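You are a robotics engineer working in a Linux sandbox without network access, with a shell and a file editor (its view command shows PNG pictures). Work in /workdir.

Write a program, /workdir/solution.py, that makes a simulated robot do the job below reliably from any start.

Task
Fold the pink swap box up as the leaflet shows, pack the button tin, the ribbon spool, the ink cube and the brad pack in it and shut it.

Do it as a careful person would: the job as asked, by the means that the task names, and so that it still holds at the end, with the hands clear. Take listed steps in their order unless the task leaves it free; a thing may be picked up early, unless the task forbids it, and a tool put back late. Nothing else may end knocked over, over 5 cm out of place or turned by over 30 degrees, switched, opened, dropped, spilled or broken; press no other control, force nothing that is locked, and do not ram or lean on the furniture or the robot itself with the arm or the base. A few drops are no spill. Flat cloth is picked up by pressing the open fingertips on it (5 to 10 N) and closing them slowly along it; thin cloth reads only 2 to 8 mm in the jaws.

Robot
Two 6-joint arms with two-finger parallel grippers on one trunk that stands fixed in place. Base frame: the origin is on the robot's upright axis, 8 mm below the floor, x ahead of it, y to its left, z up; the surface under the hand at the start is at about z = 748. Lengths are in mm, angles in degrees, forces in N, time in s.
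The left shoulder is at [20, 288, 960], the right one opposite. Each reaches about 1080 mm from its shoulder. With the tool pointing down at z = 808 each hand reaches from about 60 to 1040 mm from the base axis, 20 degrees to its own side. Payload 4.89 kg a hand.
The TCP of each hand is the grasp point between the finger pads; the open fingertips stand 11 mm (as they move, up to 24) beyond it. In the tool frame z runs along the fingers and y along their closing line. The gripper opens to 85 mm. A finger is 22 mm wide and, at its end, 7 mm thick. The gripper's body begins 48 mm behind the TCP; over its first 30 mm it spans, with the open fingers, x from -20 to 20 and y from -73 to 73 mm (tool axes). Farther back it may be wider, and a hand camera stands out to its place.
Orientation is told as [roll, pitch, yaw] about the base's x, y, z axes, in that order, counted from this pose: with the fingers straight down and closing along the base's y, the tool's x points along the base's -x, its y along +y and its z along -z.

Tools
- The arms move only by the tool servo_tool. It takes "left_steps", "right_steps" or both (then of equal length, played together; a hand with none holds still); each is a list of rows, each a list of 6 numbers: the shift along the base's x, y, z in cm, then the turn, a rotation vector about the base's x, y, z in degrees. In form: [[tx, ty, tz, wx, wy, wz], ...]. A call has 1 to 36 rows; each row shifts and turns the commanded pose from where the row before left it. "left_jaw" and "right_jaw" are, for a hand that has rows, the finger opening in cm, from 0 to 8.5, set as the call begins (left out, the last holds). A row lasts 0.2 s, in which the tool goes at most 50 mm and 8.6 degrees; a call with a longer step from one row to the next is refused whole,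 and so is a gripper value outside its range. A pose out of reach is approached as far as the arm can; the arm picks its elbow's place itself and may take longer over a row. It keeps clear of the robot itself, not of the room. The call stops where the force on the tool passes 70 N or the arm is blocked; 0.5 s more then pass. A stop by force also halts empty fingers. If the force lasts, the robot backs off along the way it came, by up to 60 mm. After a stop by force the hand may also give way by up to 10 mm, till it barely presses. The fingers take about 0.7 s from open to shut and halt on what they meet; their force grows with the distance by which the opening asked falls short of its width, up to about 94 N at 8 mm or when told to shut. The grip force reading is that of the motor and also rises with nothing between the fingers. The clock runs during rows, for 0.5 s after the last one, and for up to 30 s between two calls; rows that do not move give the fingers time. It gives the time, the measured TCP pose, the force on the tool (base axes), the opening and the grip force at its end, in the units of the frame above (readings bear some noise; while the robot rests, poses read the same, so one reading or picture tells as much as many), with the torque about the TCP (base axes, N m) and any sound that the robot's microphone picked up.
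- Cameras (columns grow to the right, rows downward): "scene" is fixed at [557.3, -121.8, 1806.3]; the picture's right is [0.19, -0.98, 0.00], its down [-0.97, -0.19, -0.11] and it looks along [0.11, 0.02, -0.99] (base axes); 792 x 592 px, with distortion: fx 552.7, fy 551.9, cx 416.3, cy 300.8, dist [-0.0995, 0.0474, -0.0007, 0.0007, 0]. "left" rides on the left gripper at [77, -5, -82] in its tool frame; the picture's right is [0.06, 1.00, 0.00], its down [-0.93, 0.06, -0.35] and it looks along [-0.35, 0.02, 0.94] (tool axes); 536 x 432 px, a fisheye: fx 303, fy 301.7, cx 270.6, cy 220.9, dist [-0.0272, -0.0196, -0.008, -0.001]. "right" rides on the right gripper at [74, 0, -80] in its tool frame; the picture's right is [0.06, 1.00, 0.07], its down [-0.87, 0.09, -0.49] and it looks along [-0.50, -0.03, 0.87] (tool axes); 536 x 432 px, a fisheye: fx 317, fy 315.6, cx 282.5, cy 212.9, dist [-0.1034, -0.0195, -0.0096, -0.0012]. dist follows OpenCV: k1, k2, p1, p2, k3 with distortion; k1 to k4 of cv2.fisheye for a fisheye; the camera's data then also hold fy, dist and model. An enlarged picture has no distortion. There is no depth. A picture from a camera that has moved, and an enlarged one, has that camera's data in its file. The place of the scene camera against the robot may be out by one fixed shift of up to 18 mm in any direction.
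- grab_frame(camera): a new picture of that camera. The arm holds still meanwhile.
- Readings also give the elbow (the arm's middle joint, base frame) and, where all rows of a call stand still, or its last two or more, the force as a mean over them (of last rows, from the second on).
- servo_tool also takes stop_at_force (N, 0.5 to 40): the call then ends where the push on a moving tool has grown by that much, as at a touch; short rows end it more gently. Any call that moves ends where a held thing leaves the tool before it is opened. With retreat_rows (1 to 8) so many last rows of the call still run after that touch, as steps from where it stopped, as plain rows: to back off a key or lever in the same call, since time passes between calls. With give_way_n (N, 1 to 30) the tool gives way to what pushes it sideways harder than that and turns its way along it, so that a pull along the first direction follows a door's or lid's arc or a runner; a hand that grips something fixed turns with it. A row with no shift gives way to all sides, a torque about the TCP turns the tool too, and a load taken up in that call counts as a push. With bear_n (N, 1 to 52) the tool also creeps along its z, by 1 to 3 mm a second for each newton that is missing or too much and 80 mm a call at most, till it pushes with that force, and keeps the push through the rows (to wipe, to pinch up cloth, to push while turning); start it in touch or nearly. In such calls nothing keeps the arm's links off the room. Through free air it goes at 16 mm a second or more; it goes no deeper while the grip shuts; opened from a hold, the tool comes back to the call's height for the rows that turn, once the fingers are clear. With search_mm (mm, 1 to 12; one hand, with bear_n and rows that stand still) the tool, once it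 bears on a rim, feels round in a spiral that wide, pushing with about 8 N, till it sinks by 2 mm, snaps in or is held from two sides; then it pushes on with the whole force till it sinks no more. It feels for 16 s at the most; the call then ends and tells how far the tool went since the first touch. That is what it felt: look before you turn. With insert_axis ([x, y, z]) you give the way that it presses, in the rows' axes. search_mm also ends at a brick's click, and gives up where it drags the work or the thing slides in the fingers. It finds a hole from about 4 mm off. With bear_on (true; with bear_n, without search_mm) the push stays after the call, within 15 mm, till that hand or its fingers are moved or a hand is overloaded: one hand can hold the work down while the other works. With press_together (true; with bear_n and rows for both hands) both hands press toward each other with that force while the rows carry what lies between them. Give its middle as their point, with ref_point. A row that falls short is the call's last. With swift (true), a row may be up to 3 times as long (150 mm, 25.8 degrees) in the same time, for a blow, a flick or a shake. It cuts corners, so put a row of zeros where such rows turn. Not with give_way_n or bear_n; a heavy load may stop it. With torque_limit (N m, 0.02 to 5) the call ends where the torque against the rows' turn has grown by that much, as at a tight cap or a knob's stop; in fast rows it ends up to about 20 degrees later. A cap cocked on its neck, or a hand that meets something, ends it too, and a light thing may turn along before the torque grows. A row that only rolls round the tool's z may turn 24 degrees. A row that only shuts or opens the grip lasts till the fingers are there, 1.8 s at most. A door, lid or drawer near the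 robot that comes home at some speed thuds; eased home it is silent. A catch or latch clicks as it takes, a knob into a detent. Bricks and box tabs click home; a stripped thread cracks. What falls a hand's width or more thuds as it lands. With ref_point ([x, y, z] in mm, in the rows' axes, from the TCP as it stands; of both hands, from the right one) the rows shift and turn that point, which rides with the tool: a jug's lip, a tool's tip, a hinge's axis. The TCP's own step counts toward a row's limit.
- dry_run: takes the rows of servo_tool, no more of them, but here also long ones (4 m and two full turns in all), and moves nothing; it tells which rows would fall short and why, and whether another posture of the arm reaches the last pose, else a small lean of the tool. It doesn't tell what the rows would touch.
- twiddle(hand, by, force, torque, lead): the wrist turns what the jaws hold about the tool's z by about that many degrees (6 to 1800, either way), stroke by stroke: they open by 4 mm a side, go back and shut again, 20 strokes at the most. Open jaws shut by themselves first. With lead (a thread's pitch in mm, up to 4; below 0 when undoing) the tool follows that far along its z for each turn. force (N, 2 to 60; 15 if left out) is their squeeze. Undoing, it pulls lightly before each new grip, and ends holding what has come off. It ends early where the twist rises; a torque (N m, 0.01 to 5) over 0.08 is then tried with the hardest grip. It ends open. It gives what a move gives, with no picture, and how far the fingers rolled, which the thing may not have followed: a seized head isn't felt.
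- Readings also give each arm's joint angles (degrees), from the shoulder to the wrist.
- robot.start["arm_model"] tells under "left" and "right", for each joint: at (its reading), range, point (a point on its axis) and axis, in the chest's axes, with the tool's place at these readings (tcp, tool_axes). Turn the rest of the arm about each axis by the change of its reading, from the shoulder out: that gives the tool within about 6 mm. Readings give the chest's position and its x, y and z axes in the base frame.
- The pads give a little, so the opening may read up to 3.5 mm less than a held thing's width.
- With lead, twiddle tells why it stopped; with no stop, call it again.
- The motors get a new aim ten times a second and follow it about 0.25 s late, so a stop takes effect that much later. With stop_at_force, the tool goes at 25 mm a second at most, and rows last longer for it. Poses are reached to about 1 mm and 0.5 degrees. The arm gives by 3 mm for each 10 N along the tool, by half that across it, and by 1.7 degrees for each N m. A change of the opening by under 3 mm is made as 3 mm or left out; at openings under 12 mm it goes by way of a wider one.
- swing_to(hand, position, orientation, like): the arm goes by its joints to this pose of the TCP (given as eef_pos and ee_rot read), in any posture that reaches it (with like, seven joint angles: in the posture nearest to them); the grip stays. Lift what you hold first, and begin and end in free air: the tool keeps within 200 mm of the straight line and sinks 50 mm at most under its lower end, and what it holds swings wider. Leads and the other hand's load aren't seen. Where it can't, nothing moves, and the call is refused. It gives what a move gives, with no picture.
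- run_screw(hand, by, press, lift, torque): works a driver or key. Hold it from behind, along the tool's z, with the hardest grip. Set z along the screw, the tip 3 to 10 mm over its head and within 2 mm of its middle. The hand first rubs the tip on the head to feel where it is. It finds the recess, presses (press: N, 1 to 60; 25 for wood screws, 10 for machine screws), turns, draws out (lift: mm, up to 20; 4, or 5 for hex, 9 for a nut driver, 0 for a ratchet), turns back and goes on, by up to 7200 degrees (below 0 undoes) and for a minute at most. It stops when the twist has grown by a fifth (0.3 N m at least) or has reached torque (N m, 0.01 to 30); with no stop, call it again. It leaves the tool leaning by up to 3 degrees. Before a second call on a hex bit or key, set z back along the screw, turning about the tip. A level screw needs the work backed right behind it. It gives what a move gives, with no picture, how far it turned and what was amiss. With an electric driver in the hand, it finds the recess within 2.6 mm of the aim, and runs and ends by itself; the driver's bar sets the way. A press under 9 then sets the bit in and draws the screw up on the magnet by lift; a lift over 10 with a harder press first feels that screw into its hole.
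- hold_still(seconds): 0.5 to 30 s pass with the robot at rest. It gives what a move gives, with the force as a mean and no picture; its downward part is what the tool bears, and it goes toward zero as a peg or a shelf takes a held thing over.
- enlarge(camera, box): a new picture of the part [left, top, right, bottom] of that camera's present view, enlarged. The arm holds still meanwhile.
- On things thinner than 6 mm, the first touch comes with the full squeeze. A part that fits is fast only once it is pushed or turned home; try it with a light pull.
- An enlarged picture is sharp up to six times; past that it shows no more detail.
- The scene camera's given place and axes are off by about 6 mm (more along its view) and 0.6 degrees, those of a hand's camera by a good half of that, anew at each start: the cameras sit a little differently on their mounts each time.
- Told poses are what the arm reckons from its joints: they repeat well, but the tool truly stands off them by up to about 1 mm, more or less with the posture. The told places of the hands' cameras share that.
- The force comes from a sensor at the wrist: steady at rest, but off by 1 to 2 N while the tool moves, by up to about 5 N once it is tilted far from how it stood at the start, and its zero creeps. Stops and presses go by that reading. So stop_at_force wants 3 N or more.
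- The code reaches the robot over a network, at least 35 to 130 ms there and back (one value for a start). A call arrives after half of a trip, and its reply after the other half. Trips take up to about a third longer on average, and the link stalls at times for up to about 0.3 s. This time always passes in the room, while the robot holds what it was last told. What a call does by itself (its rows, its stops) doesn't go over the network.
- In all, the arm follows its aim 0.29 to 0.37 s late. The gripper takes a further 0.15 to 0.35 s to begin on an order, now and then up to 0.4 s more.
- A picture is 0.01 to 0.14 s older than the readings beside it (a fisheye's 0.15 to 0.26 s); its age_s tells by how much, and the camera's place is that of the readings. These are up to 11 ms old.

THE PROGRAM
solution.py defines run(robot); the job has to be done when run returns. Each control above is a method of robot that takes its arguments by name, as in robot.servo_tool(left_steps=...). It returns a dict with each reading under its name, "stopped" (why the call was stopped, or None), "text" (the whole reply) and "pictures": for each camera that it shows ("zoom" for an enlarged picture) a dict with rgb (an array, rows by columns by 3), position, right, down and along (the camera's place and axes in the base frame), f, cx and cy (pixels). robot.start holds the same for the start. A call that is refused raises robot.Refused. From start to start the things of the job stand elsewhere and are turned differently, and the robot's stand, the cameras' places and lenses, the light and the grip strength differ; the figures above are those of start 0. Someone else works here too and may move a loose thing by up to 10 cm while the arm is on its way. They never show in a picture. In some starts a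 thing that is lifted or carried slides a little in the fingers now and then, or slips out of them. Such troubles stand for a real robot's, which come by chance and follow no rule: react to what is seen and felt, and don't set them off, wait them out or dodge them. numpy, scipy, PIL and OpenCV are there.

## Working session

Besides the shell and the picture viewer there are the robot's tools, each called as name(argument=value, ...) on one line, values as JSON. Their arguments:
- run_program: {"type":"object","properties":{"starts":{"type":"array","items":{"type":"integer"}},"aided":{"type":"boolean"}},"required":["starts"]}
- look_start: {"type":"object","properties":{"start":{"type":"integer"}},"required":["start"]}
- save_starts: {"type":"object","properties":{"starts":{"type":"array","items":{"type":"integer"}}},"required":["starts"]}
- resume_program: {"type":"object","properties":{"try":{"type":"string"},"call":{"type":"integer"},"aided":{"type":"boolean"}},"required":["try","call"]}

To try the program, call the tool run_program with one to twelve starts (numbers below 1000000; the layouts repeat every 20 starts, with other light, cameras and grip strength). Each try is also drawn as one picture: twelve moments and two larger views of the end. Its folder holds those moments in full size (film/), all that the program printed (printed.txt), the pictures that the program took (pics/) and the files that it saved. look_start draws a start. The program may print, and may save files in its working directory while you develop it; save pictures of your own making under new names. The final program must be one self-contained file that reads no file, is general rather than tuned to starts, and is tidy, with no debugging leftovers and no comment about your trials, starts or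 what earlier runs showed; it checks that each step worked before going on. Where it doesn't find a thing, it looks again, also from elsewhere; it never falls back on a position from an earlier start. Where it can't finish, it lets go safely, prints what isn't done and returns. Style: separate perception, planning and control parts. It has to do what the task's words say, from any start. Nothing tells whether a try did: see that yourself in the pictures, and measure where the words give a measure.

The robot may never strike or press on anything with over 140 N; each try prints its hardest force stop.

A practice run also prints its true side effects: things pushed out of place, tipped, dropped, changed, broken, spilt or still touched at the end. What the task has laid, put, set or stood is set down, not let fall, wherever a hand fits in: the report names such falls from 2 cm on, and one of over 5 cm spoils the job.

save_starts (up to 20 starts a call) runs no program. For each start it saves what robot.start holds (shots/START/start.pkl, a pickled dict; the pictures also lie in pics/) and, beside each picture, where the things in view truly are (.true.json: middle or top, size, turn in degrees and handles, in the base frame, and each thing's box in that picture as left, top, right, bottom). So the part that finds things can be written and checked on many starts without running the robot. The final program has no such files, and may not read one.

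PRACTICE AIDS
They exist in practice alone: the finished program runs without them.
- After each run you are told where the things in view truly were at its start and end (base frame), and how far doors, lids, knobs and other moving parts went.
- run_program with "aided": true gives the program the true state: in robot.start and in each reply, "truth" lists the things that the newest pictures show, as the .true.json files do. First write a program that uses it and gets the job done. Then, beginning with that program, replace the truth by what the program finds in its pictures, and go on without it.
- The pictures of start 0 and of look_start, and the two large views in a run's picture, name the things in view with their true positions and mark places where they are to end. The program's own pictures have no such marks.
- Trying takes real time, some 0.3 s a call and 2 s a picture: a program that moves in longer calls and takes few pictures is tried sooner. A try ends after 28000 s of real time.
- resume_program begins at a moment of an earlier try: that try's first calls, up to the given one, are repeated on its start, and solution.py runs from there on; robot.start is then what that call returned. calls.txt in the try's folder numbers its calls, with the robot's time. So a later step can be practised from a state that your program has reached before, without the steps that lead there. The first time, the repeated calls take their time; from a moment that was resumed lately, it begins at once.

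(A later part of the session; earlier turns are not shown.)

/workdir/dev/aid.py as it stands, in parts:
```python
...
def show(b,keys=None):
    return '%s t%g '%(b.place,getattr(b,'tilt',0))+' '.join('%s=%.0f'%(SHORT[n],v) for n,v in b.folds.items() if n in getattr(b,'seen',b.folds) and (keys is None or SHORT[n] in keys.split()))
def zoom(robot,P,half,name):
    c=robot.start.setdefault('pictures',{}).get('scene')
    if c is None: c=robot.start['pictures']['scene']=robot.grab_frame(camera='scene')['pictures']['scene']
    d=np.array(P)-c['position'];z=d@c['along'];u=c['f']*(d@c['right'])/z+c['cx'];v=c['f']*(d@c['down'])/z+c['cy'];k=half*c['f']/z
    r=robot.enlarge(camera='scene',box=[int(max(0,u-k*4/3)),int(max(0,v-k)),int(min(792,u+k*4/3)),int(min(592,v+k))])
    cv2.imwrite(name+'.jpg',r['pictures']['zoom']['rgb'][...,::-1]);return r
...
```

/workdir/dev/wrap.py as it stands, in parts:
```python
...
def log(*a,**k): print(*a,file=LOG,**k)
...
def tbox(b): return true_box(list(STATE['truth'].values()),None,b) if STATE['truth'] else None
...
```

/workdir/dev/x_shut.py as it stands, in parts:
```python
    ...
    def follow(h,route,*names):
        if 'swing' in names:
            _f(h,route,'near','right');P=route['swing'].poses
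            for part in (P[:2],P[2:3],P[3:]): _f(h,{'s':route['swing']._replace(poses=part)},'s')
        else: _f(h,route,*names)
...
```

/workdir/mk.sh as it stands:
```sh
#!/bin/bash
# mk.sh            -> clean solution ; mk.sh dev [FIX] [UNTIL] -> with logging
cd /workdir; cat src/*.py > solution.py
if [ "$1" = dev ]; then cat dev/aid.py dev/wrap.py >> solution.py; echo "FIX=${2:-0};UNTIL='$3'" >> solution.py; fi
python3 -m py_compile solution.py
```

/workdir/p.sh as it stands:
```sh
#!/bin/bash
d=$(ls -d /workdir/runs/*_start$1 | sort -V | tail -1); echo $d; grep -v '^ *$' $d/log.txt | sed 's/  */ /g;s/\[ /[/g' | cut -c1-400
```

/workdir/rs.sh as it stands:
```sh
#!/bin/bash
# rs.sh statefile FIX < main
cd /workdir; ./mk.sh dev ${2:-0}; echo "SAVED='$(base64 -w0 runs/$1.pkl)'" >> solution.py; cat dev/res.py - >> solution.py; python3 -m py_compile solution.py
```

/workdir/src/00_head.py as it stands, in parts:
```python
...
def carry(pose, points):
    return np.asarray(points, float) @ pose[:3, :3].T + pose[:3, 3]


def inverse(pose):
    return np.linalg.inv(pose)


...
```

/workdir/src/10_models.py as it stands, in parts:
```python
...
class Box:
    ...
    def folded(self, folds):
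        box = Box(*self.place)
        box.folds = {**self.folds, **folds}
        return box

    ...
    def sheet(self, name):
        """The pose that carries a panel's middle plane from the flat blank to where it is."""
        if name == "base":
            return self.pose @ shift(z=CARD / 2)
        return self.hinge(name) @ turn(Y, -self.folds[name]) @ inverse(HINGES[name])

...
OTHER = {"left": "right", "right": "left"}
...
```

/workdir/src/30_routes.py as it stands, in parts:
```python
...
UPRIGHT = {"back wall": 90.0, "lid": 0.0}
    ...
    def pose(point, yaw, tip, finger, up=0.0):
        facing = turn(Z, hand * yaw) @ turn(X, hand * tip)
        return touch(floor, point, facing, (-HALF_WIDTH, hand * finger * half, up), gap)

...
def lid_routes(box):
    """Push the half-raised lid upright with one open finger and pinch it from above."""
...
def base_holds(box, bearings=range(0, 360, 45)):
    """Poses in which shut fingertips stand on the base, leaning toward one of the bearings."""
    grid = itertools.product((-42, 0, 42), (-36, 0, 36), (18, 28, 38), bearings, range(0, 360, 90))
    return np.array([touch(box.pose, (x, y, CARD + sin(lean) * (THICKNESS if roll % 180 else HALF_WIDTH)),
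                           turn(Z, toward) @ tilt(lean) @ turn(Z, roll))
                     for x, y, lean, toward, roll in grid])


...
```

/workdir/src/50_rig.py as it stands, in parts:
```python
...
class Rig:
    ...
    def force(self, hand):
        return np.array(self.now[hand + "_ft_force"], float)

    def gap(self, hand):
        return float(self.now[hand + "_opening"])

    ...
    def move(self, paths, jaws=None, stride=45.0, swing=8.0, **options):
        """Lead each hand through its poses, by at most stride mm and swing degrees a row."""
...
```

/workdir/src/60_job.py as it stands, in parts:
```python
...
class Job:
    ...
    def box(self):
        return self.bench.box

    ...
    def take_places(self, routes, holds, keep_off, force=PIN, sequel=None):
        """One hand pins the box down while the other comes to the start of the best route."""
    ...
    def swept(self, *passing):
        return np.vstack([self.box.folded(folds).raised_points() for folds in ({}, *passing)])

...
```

```bash
cd /workdir && cat src/20_see.py src/21_seebox.py; cat dev/wrap.py dev/res.py dev/off.py dev/v.py
```

```text
# ======================================================================================
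# Perception: pictures
# ======================================================================================

PINKWARD = np.array([3.0, 1.7], np.float32)


class View:
    """One picture, with the camera's place and the parts of the arms that may hide things."""

    def __init__(self, camera, picture, balls, mounts):
        self.camera, self.picture, self.balls, self.mounts = camera, picture, balls, mounts
        self.rgb = cv2.GaussianBlur(picture["rgb"].astype(np.float32), (0, 0), 0.7)
        self.told = np.eye(4)
        self.told[:3] = np.column_stack([picture[key] for key in ("right", "down", "along", "position")])
        self.clear = self.unmasked()
        self.chroma, self.pink, self.pinkness = chroma(self.rgb), None, None

    @property
    def pose(self):
        """The told pose, put right by what has been found out about this camera's mount."""
        error = self.mounts[self.camera].reshape(2, 3)
        move, spin = error @ self.told[:3, :3] if self.camera == "scene" else error
        return self.told @ shift(*move) @ turn(spin)

    def project(self, points):
        x, y, z = np.moveaxis(carry(inverse(self.pose), points), -1, 0)
        lens, spread = self.picture, np.maximum(np.hypot(x, y), 1e-9)
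        k = np.zeros(5) if lens.get("dist") is None else lens["dist"]
        angle = np.arctan2(spread, z)
        if lens.get("model") == "fisheye":
            scale = np.where(angle < 1.1, angle * np.polyval([*k[3::-1], 1], angle ** 2), 9) / spread
            u, v = x * scale, y * scale
        else:
            x, y = (np.tan(np.minimum(angle, 1.2)) / spread * part for part in (x, y))
            square = x * x + y * y
            scale = np.polyval([k[4], k[1], k[0], 1], np.minimum(square, 1.3))
            u = x * scale + 2 * k[2] * x * y + k[3] * (square + 2 * x * x)
            v = y * scale + 2 * k[3] * x * y + k[2] * (square + 2 * y * y)
        return np.stack([lens["f"] * u + lens["cx"], (lens.get("fy") or lens["f"]) * v + lens["cy"]], axis=-1)

    def unmasked(self):
        """1 where the picture shows the room, 0 where it shows the robot or the lens's dark rim."""
        clear = np.ones(self.rgb.shape[:2], np.float32)
        ring = np.arange(0, 360, 15)[:, None]
        if self.picture.get("model") == "fisheye":
            rim = self.project(carry(self.pose, sin(54) * (cos(ring) * X + sin(ring) * Y) + cos(54) * Z))
            clear = cv2.fillPoly(0 * clear, [rim.astype(np.int32)], 1.0)
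        eye = self.pose[:3, 3]
        for centre, radius in zip(*self.balls):
            sight = unit(centre - eye)
            if np.linalg.norm(centre - eye) > 2 * radius and sight @ self.pose[:3, 2] > 0.3:
                side = unit(np.cross(sight, self.pose[:3, 0]))
                rim = self.project(centre + (radius + 3) * (cos(ring) * side + sin(ring) * np.cross(sight, side)))
                cv2.fillPoly(clear, [np.clip(rim, -5000, 5000).astype(np.int32)], 0.0)
        return clear

    def sample(self, image, points):
        pixels = self.project(points).astype(np.float32)
        shape = pixels.shape[:-1] + image.shape[2:]
        if not pixels.size:
            return np.zeros(shape)
        return cv2.remap(image, pixels.reshape(len(pixels), -1, 2), None, cv2.INTER_LINEAR).reshape(shape)

    def shows(self, points):
        return self.sample(self.clear, points) > 0.99

    def tell_pink(self, pink):
        self.pink, self.pinkness = pink, np.clip(1 + (self.chroma - pink) @ PINKWARD, 0, 1)

    def cast(self, points, height):
        """Where the lines of sight through the points meet a level plane."""
        eye = self.pose[:3, 3]
        return eye + (points - eye) * (height - eye[2]) / np.minimum(points[..., 2:] - eye[2], -20)


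def level_grid(centre, half, cell):
    """Points on a level square about a centre; the first index runs along x, the second along y."""
    x, y = np.meshgrid(*2 * [np.arange(-half, half + cell / 2, cell)], indexing="ij")
    return np.stack([x, y, 0 * x], axis=-1) + centre


def chroma(rgb):
    """Redness and blueness, which hardly change with the brightness."""
    logs = np.log(rgb + 6)
    return np.stack([logs[..., 0] - logs[..., 1], logs[..., 2] - logs[..., 1]], axis=-1)


def blur(image, cells):
    return cv2.GaussianBlur(image.astype(np.float32), (0, 0), cells)


def correlate(image, kernel):
    return cv2.filter2D(image.astype(np.float32), -1, kernel.astype(np.float32),
                        borderType=cv2.BORDER_CONSTANT)


def peak(image):
    return np.unravel_index(image.argmax(), image.shape)


# ======================================================================================
# Perception: the box
# ======================================================================================
# The card's faces are pink and its cut edges grey, so the model is fitted to the lines
# along which pink ends.

SURE = 0.55
Rim = namedtuple("Rim", "flat outward cut")
Marks = namedtuple("Marks", "panel flat place across along")


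def panel_rim(name, stride=8.0):
    corners = np.pad(PANELS[name].outline, ((0, 0), (0, 1)))
    flat, outward = [], []
    for start, end in zip(corners, np.roll(corners, -1, axis=0)):
        count = int(np.linalg.norm(end - start) / stride)
        flat += [start + (end - start) * (k + 0.5) / count for k in range(count)]
        outward += [np.cross(unit(end - start), Z)] * count
    flat, outward = np.array(flat), np.array(outward)
    joined = [other for other in PANELS if other == PANELS[name].parent or name == PANELS[other].parent]
    crease = np.any([on_panel(other, flat + outward) for other in joined], axis=0)
    return Rim(flat + outward * crease[:, None], outward, ~crease)


RIMS = {name: panel_rim(name) for name in PANELS}


def family(names):
    """The panels and all that hang on them."""
    children = [name for name in PANELS if PANELS[name].parent in names and name not in names]
    return family([*names, *children]) if children else list(names)


def first_hit(sheets, eye, points):
    """How far behind each point its line of sight first meets card; infinite if it meets none."""
    depth = np.full(len(points), np.inf)
    for name, sheet in sheets.items():
        start, ends = carry(inverse(sheet), eye), carry(inverse(sheet), points)
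        part = start[2] / (start[2] - ends[:, 2] + 1e-9)
        hit = on_panel(name, start + part[:, None] * (ends - start)) & (part > 0)
        depth = np.where(hit, np.minimum(depth, part), depth)
    return (depth - 1) * np.linalg.norm(points - eye, axis=1)


def rim_marks(sheets, eye):
    """Marks round the faces that a camera sees, and how wide the cut edge beside each looks."""
    parts = []
    for name, sheet in sheets.items():
        rim = RIMS[name]
        flat = rim.flat + Z * CARD / 2 * np.sign((eye - sheet[:3, 3]) @ sheet[:3, 2])
        place, outward = carry(sheet, flat), rim.outward @ sheet[:3, :3].T
        sight, along = unit(place - eye), np.cross(sheet[:3, 2], outward)
        across = unit(np.cross(along, sight))
        face = (across * outward).sum(axis=1, keepdims=True)
        edge = -CARD * rim.cut * (sight * outward).sum(axis=1)
        columns = np.full(len(flat), list(PANELS).index(name)), flat, place, across * np.sign(face), along, edge
        parts.append([column[np.abs(face[:, 0]) > 0.1] for column in columns])
    *columns, edge = map(np.concatenate, zip(*parts))
    return Marks(*columns), edge


def visible_marks(box, view, names):
    """The marks of these panels which nothing hides and beyond which no pink follows."""
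    sheets, eye = {name: box.sheet(name) for name in PANELS}, view.pose[:3, 3]
    marks, edge = rim_marks({name: sheets[name] for name in names}, eye)
    inner, outer = marks.place - 2.5 * marks.across, marks.place + 4 * marks.across
    within, beyond = first_hit(sheets, eye, np.vstack([inner, outer])).reshape(2, -1)
    keep = (within > -8) & (np.isinf(beyond) | (beyond > 0) & (edge > 1.5))
    keep &= view.shows(inner) & view.shows(outer)
    return Marks(*(column[keep] for column in marks))


def edge_offsets(view, marks, reach):
    """How far from each mark the pink ends, and how plainly."""
    offsets = np.arange(-reach - 2, reach + 2.1, 0.5)
    probes = (marks.place[:, None, None] + offsets[:, None] * marks.across[:, None, None]
              + np.array([-3, -1, 1, 3])[:, None, None] * marks.along[:, None, None])
    profile = view.sample(view.pinkness, probes).mean(axis=1)
    fall = -8 * ndimage.gaussian_filter1d(profile, 2.0, order=1, mode="nearest")
    best = (fall * np.exp(-0.5 * (offsets / reach) ** 2))[:, 1:-1].argmax(axis=1)
    before, top, after = (fall[np.arange(len(best)), best + k] for k in range(3))
    fraction = np.clip(0.5 * (after - before) / np.maximum(2 * top - before - after, 1e-6), -2, 2)
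    return offsets[best + 1] + 0.5 * fraction, top


class BoxFit:
    """Fits the box's place and folds, and on request the cameras' mounts, to some views."""

    def __init__(self, box, views, folds=(), names=PANELS, height=0.05, mounts=()):
        self.box, self.views, self.names = box.moved(), views, names
        self.folds, self.cameras = list(folds), list(mounts)
        loose = {"scene": [8.0, 8.0, 10.0, 0.6, 0.6, 0.6]}
        self.slack = np.hstack([[50, 50, height, 20], [15] * len(folds)]
                               + [loose.get(camera, [3.5] * 3 + [0.35] * 3) for camera in self.cameras])
        known = [box.place, [box.folds[name] for name in folds]]
        self.values = np.hstack(known + [views[0].mounts[camera] for camera in self.cameras])
        self.prior = np.hstack(known + [np.zeros(6)] * len(self.cameras))

    def apply(self, values):
        self.box.place, folds, mounts = np.split(values, [4, 4 + len(self.folds)])
        self.box.folds.update(zip(self.folds, folds))
        self.views[0].mounts.update(zip(self.cameras, mounts.reshape(-1, 6)))

    def misses(self, values, matches):
        self.apply(values)
        sheets = np.array([self.box.sheet(name) for name in PANELS])
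        misses = []
        for view, marks, target, normal in matches:
            sheet = sheets[marks.panel]
            place = np.einsum("kij,kj->ki", sheet[:, :3, :3], marks.flat) + sheet[:, :3, 3]
            misses.append(((view.project(place) - target) * normal).sum(axis=1))
        return np.concatenate(misses)

    def step(self, reach):
        matches, plain = [], []
        for view in self.views:
            marks = visible_marks(self.box, view, self.names)
            offset, fall = edge_offsets(view, marks, reach)
            pixel = view.project(marks.place)
            normal = view.project(marks.place + marks.across) - pixel
            matches.append((view, marks, pixel + offset[:, None] * normal,
                            normal / (normal ** 2).sum(axis=1, keepdims=True)))
            plain.append(np.clip(4 * fall - 0.5, 0, 1))
        miss = self.misses(self.values, matches)
        slopes = np.array([self.misses(self.values + nudge, matches) - miss
                           for nudge in 0.01 * np.eye(len(self.values))]) / 0.01
        weighted = slopes * np.concatenate(plain) / (1 + (3 * miss / reach) ** 2) / 4
        self.values = self.values - np.linalg.solve(
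            weighted @ slopes.T + np.diag(self.slack ** -2.0),
            weighted @ miss + (self.values - self.prior) / self.slack ** 2)
        self.apply(self.values)

    def run(self, reaches=(8, 5, 3, 3)):
        for reach in reaches:
            self.step(reach)
        return self.box


def agreement(box, views, names=PANELS):
    """The share of these panels' rims at which the pictures show the pink to end."""
    found = [edge_offsets(view, visible_marks(box, view, names), 4) for view in views]
    offset, fall = map(np.concatenate, zip(*found))
    return ((np.abs(offset) < 2.5) & (fall > 0.15)).sum() / (len(fall) + 3)


def rim_scores(sheets, view, probe):
    """For each shape that some panels may take, how plainly the pink ends at their rims."""
    scores = 0.0
    for name, sheet in sheets.items():
        axes, normal = sheet[:, :3, :3].transpose(0, 2, 1), sheet[:, None, :3, 2]
        middle, outward = RIMS[name].flat @ axes + sheet[:, None, :3, 3], RIMS[name].outward @ axes
        sight = middle - view.pose[:3, 3]
        side = -np.sign((sight * normal).sum(axis=-1, keepdims=True))
        across = side * unit(np.cross(sight, np.cross(normal, outward)))
        place = middle + side * normal * CARD / 2
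        inner, outer = place - (probe + 0.5) * across, place + probe * across
        fall = view.sample(view.pinkness, inner) - view.sample(view.pinkness, outer)
        scores += (fall * view.shows(place)).sum(axis=1)
    return scores


def cover_scores(box, sheets, view, shrink=4):
    """For each shape that some panels may take, the area of pink less other colours that they add."""
    def outlines(name, sheet):
        rim = np.pad(along_outline(PANELS[name].outline, 60.0), ((0, 0), (0, 1)))
        pixels = view.project(rim @ sheet[:, :3, :3].transpose(0, 2, 1) + sheet[:, None, :3, 3])
        return np.rint(np.clip(pixels, -4000, 4000) / shrink).astype(np.int32)

    def filled(polygons):
        mask = np.zeros(gain.shape, np.float32)
        for polygon in polygons:
            cv2.fillPoly(mask, [polygon], 1.0)
        return mask

    gain = ((2 * view.pinkness - 1) * view.clear)[::shrink, ::shrink]
    gain = gain * (1 - filled(outlines(name, box.sheet(name)[None])[0] for name in PANELS if name not in sheets))
    cell = shrink * np.linalg.norm(view.pose[:3, 3] - box.place[:3]) / view.picture["f"]
    shapes = zip(*(outlines(name, sheet) for name, sheet in sheets.items()))
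    return cell ** 2 * np.array([np.vdot(gain, filled(polygons)) for polygons in shapes])


def scan_folds(box, views, ranges):
    """Try out all the given fold angles and keep those which agree best with the pictures.

    Where these tell little, the angles that the model has already are preferred.
    """
    names = family(ranges)
    extent = max(sum(PANELS[name].length for name in names if name not in WINGS + EARS), 50)
    probe = max(1.5, extent * np.radians(max(angles.step for angles in ranges.values())) / 2)
    shapes = [box.folded(dict(zip(ranges, angles))) for angles in itertools.product(*ranges.values())]
    sheets = {name: np.array([shape.sheet(name) for shape in shapes]) for name in names}
    scores = sum(rim_scores(sheets, view, probe) + cover_scores(box, sheets, view) / 100 for view in views)
    surprise = np.array([max(abs(shape.folds[name] - box.folds[name]) for name in ranges) for shape in shapes])
    return shapes[(scores + 3 * np.exp(-(surprise / 12) ** 2)).argmax()]


def lid_fold(box, views):
    """The fold of a nearly shut lid: that at which all views agree best on where its label is."""
    label = level_grid(PANEL_POINTS["lid"].mean(axis=0) - CARD / 2 * Z, 64, 1.5)

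    def likeness(fold):
        points = carry(box.folded({"lid": fold}).sheet("lid"), label)
        prints = [(view.sample(view.pinkness, points) - 0.5) * view.shows(points) for view in views]
        return sum(np.vdot(*pair) for pair in itertools.combinations(prints, 2))

    return max(range(60, 102), key=likeness)


def search_box(box, views, half, yaws, cell=4.0):
    """Find the box in its present shape anywhere within half of its place."""
    grid = level_grid(box.place[:3], half + 340, cell)
    fields = []
    for view in views:
        slope = np.array(np.gradient(blur(view.sample(view.chroma @ PINKWARD, grid), 1.5)))
        slope *= ndimage.binary_erosion(view.shows(grid), iterations=3) / np.hypot(np.hypot(*slope), 0.1)
        fields.append(-blur(np.gradient(slope[0], axis=0) + np.gradient(slope[1], axis=1), 1.0))
    best = -np.inf, box
    for yaw in yaws:
        shape, score = box.moved(yaw=yaw), 0.0
        for view, field in zip(views, fields):
            shadow = np.zeros((181, 181), np.float32)
            for name, panel in PANELS.items():
                corners = view.cast(carry(shape.sheet(name), np.pad(panel.outline, ((0, 0), (0, 1)))), box.place[2])
                cv2.fillPoly(shadow, [np.rint((corners - box.place[:3])[:, 1::-1] / cell + 90).astype(np.int32)], 1.0)
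            score = score + correlate(field, shadow)
        if score.max() > best[0]:
            best = score.max(), shape.moved(*(grid[peak(score)] - box.place[:3])[:2])
    return best[1]


def track_box(box, views, scans=(), settled=()):
    """Bring the model up to date; None if the box is lost.

    The scans give the folds that may have changed much; the settled ones cannot have changed.
    """
    loose = family([name for ranges in scans for name in ranges])
    firm = [name for name in PANELS if name not in loose]
    bent = [name for name in firm if abs(box.folds.get(name, 0)) > 10 and name not in settled]
    found = BoxFit(box, views, bent, firm).run((10, 6, 3))
    if agreement(found, views, firm) < SURE:
        found = BoxFit(search_box(box, views, 140, range(-60, 61, 4)), views, bent, firm).run((10, 6, 3))
        if agreement(found, views, firm) < SURE:
            return None
    for ranges in scans:
        found = scan_folds(found, views, ranges)
    return BoxFit(found, views, bent + [name for name in loose if name not in settled]).run()



LOG=open('log.txt','w',buffering=1);_run=run;STATE={'truth':{},'n':0}
def log(*a,**k): print(*a,file=LOG,**k)
def dump(kind,views,**k):
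    STATE['n']+=1
    vs=[dict(camera=v.camera,picture=dict(v.picture,rgb=cv2.imencode('.png',v.picture['rgb'])[1]),balls=v.balls,pink=v.pink) for v in views]
    pickle.dump(dict(views=vs,mounts={c:m.copy() for c,m in views[0].mounts.items()},truth=dict(STATE['truth']),**k),open('%03d_%s.pkl'%(STATE['n'],kind),'wb'))
class Spy:
    def __init__(s,r): s.r=r;s.start=r.start;s.Refused=r.Refused;s.calls=0
    def __getattr__(s,n):
        def f(**a):
            r=getattr(s.r,n)(**a);s.calls+=1
            if n in('servo_tool','hold_still'): STATE['truth']={}
            STATE['truth'].update({t['name']:t for t in r.get('truth',[])})
            if r.get('stopped') and not 'stop_at_force' in a or 'out of reach' in r['text']: log('\n  STOP@%d'%s.calls,r['stopped'],[l for l in r['text'].splitlines() if 'reach' in l])
            return r
        return f
def fshow(b,t=None):
    old=STATE.get('folds',{});STATE['folds']=dict(b.folds);err={n:v-t.seen[n] for n,v in b.folds.items() if t and n in t.seen and abs(v-t.seen[n])>3.5}
    return ' '.join('%s=%.0f'%(SHORT[n],v)+('(%+.0f)'%err[n] if n in err else '') for n,v in b.folds.items() if abs(v-old.get(n,0))>1.5 or n in err)
def tbox(b): return true_box(list(STATE['truth'].values()),None,b) if STATE['truth'] else None
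_track=track_box
def track_box(box,views,scans=(),settled=()):
    dump('look',views,place=box.place,folds=box.folds,scans=scans,settled=settled);f=_track(box,views,scans,settled);t=tbox(box)
    log('\n  L%d'%STATE['n'],f and ('moved %s'%(f.place-box.place).round()[[0,1,3]] if abs(f.place-box.place).max()>4 else '')+(' err %s'%wrap(f.place-t.place) if t and abs(wrap(f.place-t.place)).max()>2 else ''),f and '%.2f'%agreement(f,views),f and fshow(f,t))
    if FIX and t and (not f or max([abs(f.folds[n]-v) for n,v in t.seen.items() if n not in FRONT[1:]]+[0])>4):
        log('  FIX');f=(f or t).folded(t.seen)
    return f
_find=find_item
def find_item(view,name,centre,half):
    dump('item',[view],name=name,centre=centre,half=half);i=_find(view,name,centre,half);t=STATE['truth'].get(name)
    log(' I%d'%STATE['n'],name[:3],i and (np.r_[(i.place-t['centre'])[:2],(i.yaw-t['yaw']+45)%90-45][:3-SUPPLIES[name].round] if t else i.place[:2]),end='');return i
def spy(cls,name,after):
    f=getattr(cls,name)
    def g(s,*a,**k):
        try: r=f(s,*a,**k)
        except Blocked as e: after(s,'!',*a);raise
        after(s,r,*a);return r
    setattr(cls,name,g)
spy(Rig,'feel',lambda s,r,h,way,un,p:log(' feel %.1fmm %.1fN'%(r@way if not isinstance(r,str) else 0,(un-s.force(h))@way),end=''))
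spy(Rig,'press',lambda s,r,h,p,d:log(' press %s %.0fN'%(h[0],s.force(h)[2]),end=''))
spy(Rig,'lower',lambda s,r,h,p,f:log(' lower',r,'%.1fmm'%(s.pose(h)-p)[2,3],end=''))
spy(Rig,'holding',lambda s,r,h:log(' g%.1f/%.0fN'%(s.gap(h),s.now[h+'_grasp_force']),end=''))
_agr=agreement
def agreement(*a): STATE['agr']=_agr(*a);return STATE['agr']
spy(Bench,'glance',lambda s,r,h:log(' gl',r if isinstance(r,str) else '%.1f'%np.linalg.norm((r@s.box.pose-s.box.pose)[:2,3]),'%.2f'%STATE['agr'],end=''))
spy(Planner,'roomier',lambda s,r,*a:r.any() and log(' room',r[:2],end=''))
spy(Planner,'spin',lambda s,r,b,h,p,m,_:log(' spin',r,m[:2],end=''))
def _follow(s,r,h,route,*n):
    t=tbox(STATE['job'].box);log(' %s:%s'%(h[0],'+'.join(n)),(STATE['job'].box.pose[:3,:3].T@s.force(h)).round().astype(int),show(t,'fw wt iw' if 'rock' in route else 'bw l f lbe rbe').split(']')[1] if t and n and 'put' not in route else '',s.heard[STATE.get('h',0):].replace('heard',''),end='');STATE['h']=len(s.heard)
spy(Rig,'follow',_follow)
_f2=Rig.follow
def _split(s,h,route,*n):
    for part in ([n[:-1],n[-1:]] if 'swing' in n else [n]): _f2(s,h,route,*part)
Rig.follow=_split
def _wait(s,r,t):
    b=STATE['job'].box;t=tbox(b);log(' dwell',*['%.0fN'%np.linalg.norm(s.force(h)) for h in HANDS],*['%s=%.0f'%(SHORT[n],v) for n,v in (t.seen if t else {}).items() if abs(v-b.folds[n])>3],end='')
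spy(Rig,'wait',_wait)
_attempt=Job.attempt
def attempt(s,step):
    STATE['job']=s
    def st(k):
        nm=getattr(step,'func',step).__name__;log('\n#',nm,*getattr(step,'args',()),k or '','t=%.0f c%d'%(s.rig.now['t'],s.rig.robot.calls),s.rig.heard[STATE.get('h',0):],end='');STATE['h']=len(s.rig.heard)
        if not k:
            e=s.bench.eyes;pickle.dump(dict(place=s.box.place,folds=s.box.folds,settled=s.bench.settled,sides=s.sides,leaflet=s.bench.leaflet,items=[tuple(i) for i in s.bench.items.values()],mounts=e.mounts,pinks=e.pinks,first={c:dict(v.picture,rgb=v.picture['rgb'].shape) for c,v in e.first.items()},poses=e.first_poses,outlines=s.planner.outlines,ground=s.planner.ground,step=STATE.setdefault('step',0)),open('state_%d.pkl'%s.rig.robot.calls,'wb'));STATE['step']+=1
        if nm==UNTIL: raise Trouble('enough')
        try: return step(k)
        except Blocked as e: log(' BLOCKED',e);raise
    return _attempt(s,st)
Job.attempt=attempt
def run(robot):
    t=time.time()
    try: _run(Spy(robot))
    except Exception:
        import traceback;print(traceback.format_exc()[-900:])
    log('\nreal',time.time()-t)
import base64
def resume(robot):
    S=pickle.loads(base64.b64decode(SAVED));patch_start(robot)
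    robot.start['pictures']={c:dict(p,rgb=np.zeros(p['rgb'],'uint8')) for c,p in S['first'].items()}
    job=STATE['job']=Job(Spy(robot));b=job.bench;e=b.eyes;STATE['step']=S['step']
    e.mounts.update(S['mounts']);e.pinks=S['pinks'];e.first_poses=S['poses'];b.box=Box(*S['place']).folded(S['folds']);b.leaflet=S['leaflet'];b.items={i[0]:Item(*i) for i in S['items']}
    b.board=S['outlines'][-1][0];job.planner.furnish(b.box,b.leaflet,b.board);job.planner.ground=S['ground'];job.unsure=[];b.settled=S.get('settled',set(TRAY) if S['step']>10 else set());job.sides=S.get('sides',SIDES)
    job.todo=list(job.steps())[S['step']:];return job
def verbose(keys):
    def after(s,r,*a):
        b=STATE['job'].box;t=tbox(b);log('\n   c%d'%s.robot.calls,*['%s%s F%s g%.0f/%.0f'%(h[0],carry(inverse(b.pose)@s.pose(h),(0,0,fingertip(s.gap(h)))).round().astype(int),(b.pose[:3,:3].T@s.force(h)).round().astype(int),s.gap(h),s.now[h+'_grasp_force']) for h in a[0]],t and show(t,keys).split(']')[1],s.heard,end='')
    spy(Rig,'play',after)
def run(robot):
    try: main(resume(robot))
    except Exception:
        import traceback;log(traceback.format_exc()[-700:])
import sys,glob,os;sys.path.insert(0,'/workdir/dev')
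for f in sorted(glob.glob('/workdir/src/*.py'))+['/workdir/dev/aid.py']: exec(compile(open(f).read(),f,'exec'))
import tr
class Fake:
    def __init__(s,st): s.start=st
def start_views(n):
    st=tr.start(n);rig=Rig(Fake(st));m={c:np.zeros(6) for c in st['pictures']}
    return [View(c,p,rig.balls(),m) for c,p in st['pictures'].items()],true_box(list(tr.truth(n).values())),rig
def tile(ims,cols,name='/workdir/dev/m.png'):
    ims=[np.clip(i,0,255).astype('uint8') for i in ims];ims=[np.dstack([i]*3) if i.ndim==2 else i for i in ims];ims+=[0*ims[0]]*(-len(ims)%cols)
    cv2.imwrite(name,np.vstack([np.hstack(ims[i:i+cols]) for i in range(0,len(ims),cols)])[...,::-1])
def load(f):
    d=pickle.load(open(f,'rb'));vs=[]
    for v in d['views']:
        w=View(v['camera'],dict(v['picture'],rgb=cv2.imdecode(v['picture']['rgb'],1)),v['balls'],d['mounts']);w.tell_pink(v['pink']);vs.append(w)
    d['views']=vs;return d
def state(f,n):
    S=pickle.load(open('/workdir/runs/'+f+'.pkl','rb'));job=Job(Fake(tr.start(n)));b=job.bench
    b.box=Box(*S['place']).folded(S['folds']);b.leaflet=S['leaflet'];b.items={i[0]:Item(*i) for i in S['items']};b.board=S['outlines'][-1][0]
    job.planner.furnish(b.box,b.leaflet,b.board);job.planner.ground=S['ground'];return job
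exec(open('/workdir/dev/off.py').read())
def draw(v,b,col=(0,255,0),im=None,names=PANELS):
    im=v.picture['rgb'].copy() if im is None else im
    for n in names:
        P=carry(b.sheet(n),np.pad(along_outline(PANELS[n].outline,10),((0,0),(0,1))))
        cv2.polylines(im,[np.clip(v.project(P),-3000,3000).astype(np.int32)],True,col,1)
    return im
def getl(f):
    d=load('/workdir/runs/'+f+'_look.pkl');b=Box(*d['place']).folded(d['folds'])
    t=true_box(list(d['truth'].values()),None,b) if d['truth'] else None
    return d,b,t
def fit(im,w=480,h=390):
    s=min(w/im.shape[1],h/im.shape[0]);im=cv2.resize(im,None,fx=s,fy=s,interpolation=cv2.INTER_AREA);o=np.zeros((h,w,3),'uint8');o[:min(h,im.shape[0]),:min(w,im.shape[1])]=im[:h,:w];return o
```

```bash
cd /workdir && cat dev/aid.py; ls runs | tail -20; ./p.sh 9 | tail -40; ls runs/057_start9/ | tr '\n' ' '
```

```text
import time,pickle
np.set_printoptions(precision=1,suppress=True,linewidth=200)
TN={'lid flap':'flap','left lid wing':'left wing','right lid wing':'right wing'}
SHORT={n:''.join(w[0] for w in n.split()) for n in PANELS}
PIV={'back wall':(0,81.5),'front wall':(0,-81.5),'left side':(-91.5,0),'right side':(91.5,0)}
def true_box(tr,z0=None,prev=None):
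    A=[];B=[];folds={};y0=None
    for x in tr:
        n=x['name'][14:]
        if x['name']=='pink swap box':A.append((0,0));B.append(x['centre'][:2]);zz=x['foot_top_z'][0];y0=x['yaw'];tl=x['tilt']
        elif n in PIV:A.append(PIV[n]);B.append(x['pivot'][:2])
        if 'moves' in x: folds[TN.get(n,n)]=x['now']
    if y0 is None:
        b=prev.folded(folds);b.seen=folds;b.tilt=-1;return b
    A=np.array(A,float)@[1,1j];B=np.array(B,float)@[1,1j]
    a=np.angle(np.sum((B-B.mean())*np.conj(A-A.mean()))+3300*np.exp(1j*np.radians(y0)));c=B.mean()-A.mean()*np.exp(1j*a)
    b=Box(c.real,c.imag,zz if z0 is None else z0,np.degrees(a))
    if prev: b.folds.update(prev.folds)
    b.folds.update(folds);b.seen=folds;b.tilt=tl
    return b
def show(b,keys=None):
    return '%s t%g '%(b.place,getattr(b,'tilt',0))+' '.join('%s=%.0f'%(SHORT[n],v) for n,v in b.folds.items() if n in getattr(b,'seen',b.folds) and (keys is None or SHORT[n] in keys.split()))
def zoom(robot,P,half,name):
    c=robot.start.setdefault('pictures',{}).get('scene')
    if c is None: c=robot.start['pictures']['scene']=robot.grab_frame(camera='scene')['pictures']['scene']
    d=np.array(P)-c['position'];z=d@c['along'];u=c['f']*(d@c['right'])/z+c['cx'];v=c['f']*(d@c['down'])/z+c['cy'];k=half*c['f']/z
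    r=robot.enlarge(camera='scene',box=[int(max(0,u-k*4/3)),int(max(0,v-k)),int(min(792,u+k*4/3)),int(min(592,v+k))])
    cv2.imwrite(name+'.jpg',r['pictures']['zoom']['rgb'][...,::-1]);return r
def snap(robot,cam,name):
    r=robot.grab_frame(camera=cam);cv2.imwrite(name+'.jpg',r['pictures'][cam]['rgb'][...,::-1]);return r
def patch_start(robot):
    rg=[[-170,170],[-95,112],[0,0],[2,164],[-66,273],[-170,170],[-175,175]]
    robot.start.setdefault('arm_model',{'left':{'point':[[60,420,0]],'range':rg},'right':{'point':[[60,-420,0]],'range':rg}})
045_start34
045_start37
045_start38
045_start9
046_start37
047_start37
048_start37
050_start9
051_start34
051_start38
052_start25
052_start37
052_start38
052_start9
053_start38
054_start9
055_start9
056_start9
057_start38
057_start9
/workdir/runs/057_start9
# get_ready t=0 c0 I1 bra [-0.1 -2.3 0.3] I2 ink [-0.7 -1.8 0.7] I3 rib [-0.4 -1.6] I4 but None I5 but None I6 but [-2.1 -4.2]
 L7 err [-2.2 -2.6 -0.6 -0.1] 0.85 
 press l 18N
 L8 err [-2.5 -3.2 0. -0.2] 0.65 
# raise_side 0 t=22 c18 gl 0.9 0.95 press r 28N feel 0.0mm 4.9N feel -2.0mm 8.3N dwell 13N 29N ls=159 lfe=-74 lbe=-74 l: [0 0 0] 
 L9 0.94 ls=93 lfe=-42 lbe=-37
# raise_side 1 t=60 c37 gl 0.1 0.94 press l 34N feel 0.0mm 3.2N feel 0.0mm 8.2N dwell 34N 11N rs=159 lbe=-40 rfe=-74 rbe=-74 r: [-1 0 -2] 
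 L10 0.93 rs=94 rfe=-42 rbe=-39
# fold_ear left front ear t=91 c55 gl 0.4 0.94 press r 26N dwell 1N 27N lfe=150 ls=87 lbe=-40 l: [0 0 0] 
 L11 0.95 ls=86 lfe=90 lbe=-39
# fold_ear left back ear t=122 c68 gl 1.1 0.93 press r 33N dwell 3N 34N lbe=152 ls=82 l: [1 1 1] 
 L12 0.93 ls=83 lbe=89
# fold_ear right front ear t=155 c82 gl 0.1 0.96 press l 33N dwell 33N 1N rfe=147 rs=84 r: [0 0 -1] 
 L13 0.93 rs=85 rfe=88
# fold_ear right back ear t=186 c95 gl 0.8 0.93 press r 32N dwell 2N 33N rbe=154 l: [-1 -1 1] 
 L14 0.93 rbe=90
# square_side left side t=219 c109 gl 0.6 0.96 press r 26N dwell 13N 28N ls=92 l: [0 0 0] 
 L15 0.92 ls=92
# square_side right side t=238 c122 gl 0.6 0.98 press l 29N dwell 29N 9N rs=92 r: [-1 0 -1] 
 L16 0.95 rs=93
# raise_front t=255 c135 gl 1.5 0.88 press l 30N feel 0.0mm 4.1N feel 0.0mm 11.0N dwell 30N 2N iw=17 wt=81 fw=80 r: [-1 0 -1] 
 L17 0.97 fw=44 wt=40(-4) iw=12(+5)
# lock_front t=288 c153 gl 1.1 0.91 press r 18N l:near+roll+turn [-1 -1 5] t0 fw=90 wt=98 iw=30 l:clasp+rock [-4 -1 8] t0 fw=90 wt=69 iw=111 l:squeeze [-2 -4 19] t0 fw=90 wt=69 iw=111 press r 31N l:ease [0 -1 0] t0 fw=90 wt=94 iw=87 : click, click l:open+leave [1 0 0] t0 fw=89 wt=92 iw=87 
 L18 0.95 fw=90 wt=94 iw=94(+7) lfe=86 rfe=85(-4)
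# raise_back t=324 c175 room [-75. -15.] gl 0.1 0.74 l: [1 0 1] 
 L19 0.94 wt=90 iw=90 ls=90 lfe=90 rfe=90
 gl 1.9 0.91 press r 26N feel 0.0mm 2.7N feel 0.0mm 6.5N dwell 1N 27N l: [-1 -1 0] 
 L20 0.94 bw=9 l=38
# shape_lid t=367 c203 gl 2.1 0.87 press r 28N l: [-2 1 0] 
 L21 0.89 bw=15 l=75 lw=-1
 room [15. -15.] spin -135 [15. -15.] l: [0 1 0] dwell 4N 5N lw=156 r: [-1 -1 -1] 
 L22 err [-1.9 2.4 0.4 0.6] 0.84 bw=12(-4) l=77(+4) f=9(+8) lw=64(-27) rw=4(+4)
 spin 0 [0. 0.] l: [0 0 0] dwell 3N 4N lw=155 rw=0 r: [-1 -1 -2] 
 L23 0.75 l=74 f=16(+16) lw=64(-29) rw=14(+14)
 BLOCKED the left wing does not stay folded
 L24 None None None
 L25 None None None
 L26 None None None
real 654.0056166648865
001_item.pkl 002_item.pkl 003_item.pkl 004_item.pkl 005_item.pkl 006_item.pkl 007_look.pkl 008_look.pkl 009_look.pkl 010_look.pkl 011_look.pkl 012_look.pkl 013_look.pkl 014_look.pkl 015_look.pkl 016_look.pkl 017_look.pkl 018_look.pkl 019_look.pkl 020_look.pkl 021_look.pkl 022_look.pkl 023_look.pkl 024_look.pkl 025_look.pkl 026_look.pkl calls.txt film film.png log.txt pics printed.txt solution.py state_0.pkl state_109.pkl state_122.pkl state_135.pkl state_153.pkl state_175.pkl state_18.pkl state_203.pkl state_37.pkl state_55.pkl state_68.pkl state_82.pkl state_95.pkl 
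```

View /workdir/start0/pics/000_scene.png

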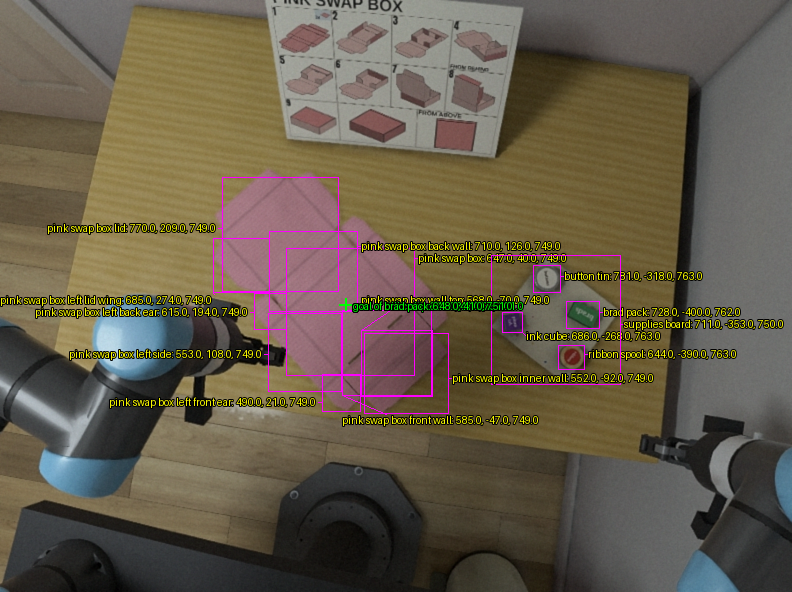

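```bash
cd /workdir && for r in 050 054 055 056; do echo == $r; grep -v '^ *$' runs/${r}_start9/log.txt | sed 's/  */ /g;s/\[ /[/g' | cut -c1-220 | tail -22; sed -n '/^def main/,$p' runs/${r}_start9/solution.py | head -30; done; grep -A2 raise_back runs/04[5-9]*/log.txt runs/05[12]*/log.txt | grep -o '0[0-9]*_start[0-9]*\|bw=[0-9]*\| l=[0-9]*' | tr '\n' ' '
```

```text
== 050
# lock_front t=290 c0 
 c1 l[-29 -185 126] F[0 0 -2] g52/0 r[47 35 112] F[0 1 -1] g0/42 t0 fw=43 wt=45 iw=3 tab 35.70 93.5 [-0.4 0.9] gl 0.8 0.89
 c4 l[-29 -186 126] F[0 0 -2] g52/0 r[0 36 8] F[1 -7 22] g0/45 t0 fw=43 wt=45 iw=3 tab 35.70 93.5 [0.4 0.5] press r 22N
 c5 l[-30 -186 69] F[0 0 -1] g52/0 r[0 36 8] F[1 -6 22] g0/45 t0 fw=43 wt=45 iw=3 tab 35.70 93.5 [0.4 0.5] 
 c6 l[-30 -67 32] F[0 -1 5] g52/2 r[0 36 8] F[1 -6 21] g0/45 t0 fw=91 wt=82 iw=32 tab -53.59 31.6 [0.4 0.5] 
 c7 l[-30 -66 28] F[0 -1 4] g35/0 r[0 36 8] F[1 -6 22] g0/45 t0 fw=90 wt=89 iw=46 tab -42.97 15.6 [0.4 0.5] l:near+roll+turn [0 -1 4] t0 fw=90 wt=89 iw=46 
 c8 l[-30 -66 27] F[0 -1 4] g35/0 r[0 36 9] F[1 -1 5] g0/45 t0 fw=90 wt=91 iw=44 tab -42.78 15.2 [0.4 0.5] 
 c9 l[-30 -71 26] F[0 1 6] g31/1 r[0 36 9] F[1 -1 5] g0/44 t0 fw=90 wt=97 iw=53 tab -32.03 6.9 [0.4 0.5] 
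 c10 l[-30 -77 27] F[2 3 4] g9/55 r[0 36 9] F[1 -1 6] g0/45 t0 fw=90 wt=68 iw=112 tab -6.10 3.2 [-0.4 1.2] l:clasp+rock [2 3 4] t0 fw=90 wt=68 iw=112 
 c11 l[-30 -78 27] F[-4 0 7] g9/54 r[62 -76 78] F[1 1 -1] g0/42 t0 fw=90 wt=68 iw=112 tab -6.12 3.2 [0.6 0.7] 
 c12 l[-30 -78 27] F[0 -2 14] g9/54 r[62 -77 78] F[0 1 -1] g0/42 t0 fw=90 wt=68 iw=112 tab -6.05 3.1 [0.2 0.8] l:squeeze [0 -2 14] t0 fw=90 wt=68 iw=112 
 c13 l[-30 -77 27] F[1 1 12] g9/55 r[62 -76 60] F[-1 -9 33] g0/45 t0 fw=90 wt=70 iw=110 tab -6.11 3.0 [0.1 0.9] press r 33N
 c14 l[-29 -77 27] F[0 0 0] g10/2 r[62 -75 57] F[-1 -4 27] g0/45 t0 fw=90 wt=94 iw=87 tab -6.13 0.2 [-0.2 0.7] heard: click, click l:ease [0 0 0] t0 fw=90 wt=94 iw=87 : click, click
 c15 l[-30 -77 27] F[0 -1 0] g10/3 r[62 -77 67] F[0 1 -2] g0/42 t0 fw=90 wt=94 iw=87 tab -6.24 0.3 [-0.1 1.1] heard: click, click
 c16 l[-30 -77 27] F[1 0 0] g10/2 r[108 -76 171] F[0 0 -1] g0/42 t0 fw=90 wt=94 iw=87 tab -6.42 0.4 [-0.3 1.2] heard: click, click
 c17 l[-30 -62 37] F[1 0 0] g85/0 r[108 -76 171] F[0 0 -1] g0/41 t0 fw=89 wt=92 iw=87 tab -7.32 0.5 [-0.3 1. ] heard: click, click
 c18 l[-30 -62 148] F[0 0 0] g85/0 r[108 -76 171] F[0 0 -1] g0/42 t0 fw=89 wt=92 iw=87 tab -7.32 0.5 [-0.3 1. ] heard: click, click l:open+leave [0 0 0] t0 fw=89 wt=92 iw=87 
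 c19 l[-180 -72 285] F[1 1 -1] g85/0 r[129 -144 284] F[0 0 -2] g85/0 t0 fw=89 wt=92 iw=87 tab -7.32 0.5 [-0.3 1. ] heard: click, click
 L1 0.96 fw=89 wt=93 iw=95(+9) ls=91 rs=90 lfe=86(-4) rfe=85(-4) lbe=85 rbe=86
def main(job):
    both('fw wt iw');job.attempt(job.lock_front)
== 054
# shut 3 t=624 c133 
 L13 0.91 lbe=85(-87) rbe=85(-87) lw=96(-21) rw=92(-24)
 gl 0.6 0.81 press l 14N r:near [-10 31 54] t0 bw=86 l=91 f=88 r:s [-10 31 54] t0 bw=86 l=91 f=88 r:s [-1 2 1] t0 bw=86 l=90 f=89 r:s [-1 2 0] t0 bw=86 l=90 f=89 r:s [0 6 -1] t0 bw=86 l=90 f=89 l:near+bend [0 0 4] t0 bw=
 STOP@153 stopped in row 5 (right hand): the held thing left the tool; the commanded pose is now the measured one []
 l:press [0 2 26] t0 bw=81 l=97 f=81 r:leave [0 1 -1] t0 l=97 f=81 l:leave [1 1 3] t0 bw=82 l=96 f=82 dwell 3N 1N wt=85 f=83 iw=94 bw=81 l=94 lw=119 rbe=172
 L14 moved [5. 1. 0.] 0.80 bw=80 l=94 lbe=85(-87) rbe=85(-87) lw=96(-21) rw=92(-24)
# shut 4 t=665 c161 
 L15 0.86 bw=85(+4) l=88(-6) lbe=85(-87) rbe=85(-87) lw=96(-21) rw=92(-24)
 gl 0.6 0.85 press l 14N r:near [-7 33 54] t0 bw=83 l=95 f=84 r:s [-7 33 54] t0 bw=83 l=95 f=84 r:s [-1 1 1] t0 bw=83 l=93 f=84 r:s [-1 2 0] t0 bw=82 l=93 f=84 r:s [-1 3 0] t0 bw=82 l=93 f=84 l:near+bend [0 0 4] t0 bw=82
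 L16 0.83 bw=81 l=92 lbe=85(-87) rbe=85(-87) lw=96(-20) rw=92(-23)
Traceback (most recent call last):
 File "solution.py", line 2218, in run
 try: main(resume(robot))
 ~~~~^^^^^^^^^^^^^^^
 File "solution.py", line 2230, in main
 job.attempt(job.todo[-1][1])
 ~~~~~~~~~~~^^^^^^^^^^^^^^^^^
 File "solution.py", line 2195, in attempt
 return _attempt(s,st)
 File "solution.py", line 1789, in attempt
 raise Trouble(reason)
<run_path>.Trouble: stopped in row 4 (right hand): the force on the tool passed its limit at 70 N (the readings are from after the stop); the commanded pose is now the measured one
def main(job):
    job.attempt(job.todo[0][1])
    R=job.rig;_f=R.follow
    def follow(h,route,*names):
        if names==('near','swing'):
            _f(h,route,'near');P=route['swing'].poses
            for part in (P[:-4],P[-4:-2],P[-2:-1],P[-1:]): _f(h,{'s':route['swing']._replace(poses=part)},'s')
        else: _f(h,route,*names)
    R.follow=follow
    job.attempt(job.todo[-1][1])
== 055
 t0 f=1 ls=90 rs=90 lbe=85 rbe=84 [-0.9 -1.1 -0.1]
 t0 f=1 ls=90 rs=90 lbe=85 rbe=84 [-0.5 -1.1 -0.7]
 t0 f=1 ls=90 rs=90 lbe=85 rbe=84 [-0.8 -1.1 0. ]
 t0 f=1 ls=90 rs=90 lbe=85 rbe=84 [-0.6 -0.3 -0.5]
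 t0 f=1 ls=90 rs=90 lbe=85 rbe=84 [-0.4 -0.3 -0.4]
 t0 bw=5 ls=90 rs=90 lbe=85 rbe=84 [-0.8 -0.7 -0.7]
 t0 bw=5 ls=90 rs=90 lbe=85 rbe=84 [-1. -0.6 0.1]
 t0 bw=5 ls=90 rs=90 lbe=85 rbe=84 [-0.6 -0.2 -0.1]
 t0 bw=5 ls=90 rs=90 lbe=85 rbe=84 [-1.2 -0.4 0.1] l:leave [0 0 0] t0 bw=5 
 L6 0.91 
Traceback (most recent call last):
 File "solution.py", line 2218, in run
 try: main(resume(robot))
 ~~~~^^^^^^^^^^^^^^^
 File "solution.py", line 2231, in main
 job.attempt(job.todo[0][1])
 ~~~~~~~~~~~^^^^^^^^^^^^^^^^
 File "solution.py", line 2195, in attempt
 return _attempt(s,st)
 File "solution.py", line 1789, in attempt
 raise Trouble(reason)
<run_path>.Trouble: it did not come out right
def main(job):
    R=job.rig;_f=R.follow
    def follow(h,route,*names):
        if 'rub' in route:
            _f(h,route,'near','land','slide','rub');L=route['raise']
            for p in L.poses:
                R.move({h:[p]},None,L.stride,L.swing);t=tbox(job.box);log('\n ',show(t,'bw l f lbe rbe ls rs').split(']')[1],(job.box.pose[:3,:3].T@R.force(h)),end='')
            _f(h,route,'leave')
        else: _f(h,route,*names)
    R.follow=follow
    job.attempt(job.todo[0][1])
    for ear in EARS[1::2]:
        job.work(ear_routes(job.box, ear, 160), *({ear: fold} for fold in (90, 120, 150)));job.bench.look({ear:ANY_FOLD})
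    verbose('bw l f lbe rbe')
    job.work(lid_routes(job.box), UPRIGHT)
== 056
 BLOCKED the arms have no room for it
 L14 0.83 f=56(-10) lw=84(-7)
# shut 3 t=608 c153 
 L15 0.83 f=56(-10) lw=84(-7)
 BLOCKED the arms have no room for it
 L16 0.83 f=56(-10) lw=84(-7)
# shut 4 t=612 c161 
 L17 0.82 f=56(-10) lw=84(-7)
 BLOCKED the arms have no room for it
 L18 0.83 f=56(-10) lw=84(-7)
Traceback (most recent call last):
 File "solution.py", line 2235, in run
 try: main(resume(robot))
 ~~~~^^^^^^^^^^^^^^^
 File "solution.py", line 2248, in main
 for k in (0,1,-1): job.attempt(job.todo[k][1])
 ~~~~~~~~~~~^^^^^^^^^^^^^^^^
 File "solution.py", line 2212, in attempt
 return _attempt(s,st)
 File "solution.py", line 1800, in attempt
 raise Trouble(reason)
<run_path>.Trouble: the arms have no room for it
def main(job):
    slow_swing(job)
    for k in (0,1,-1): job.attempt(job.todo[k][1])
051_start34 051_start34 051_start34 bw=70 052_start25 bw=61 052_start25 bw=26  l=16 052_start25 052_start37 bw=67 052_start37 bw=29  l=11 052_start37 052_start9 052_start9 052_start9 bw=46 
```

```bash
cd /workdir && ./rs.sh 057_start9/state_203 <<'E'
def main(job):
    R=job.rig
    stage=job.take_places(lid_routes(job.box), base_holds(job.box), job.swept(UPRIGHT))
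    h=stage.worker;R.follow(h,stage.route)
    t=tbox(job.box);log('\n',show(t));b=job.box.folded({k:t.folds[k] for k in UPRIGHT})
    grip=inverse(b.sheet('lid'))@R.aims[h];tot=b.folds['back wall']+b.folds['lid']
    for w in np.arange(b.folds['back wall'],92,5):
        R.move({h:[b.folded({'back wall':w,'lid':tot-w}).sheet('lid')@grip]*3})
        t=tbox(job.box);F=b.pose[:3,:3].T@R.force(h)
        log('\n %.0f'%w,show(t,'bw l lbe rbe ls rs'),F,b.pose[:3,:3].T@R.force(OTHER[h]),'g%.1f'%R.gap(h),end='')
        if np.linalg.norm(F)>28 or t.tilt>4: break
    zoom(R.robot,carry(b.pose,(0,70,20)),130,'z')
E
echo ok
```

```text
ok
```

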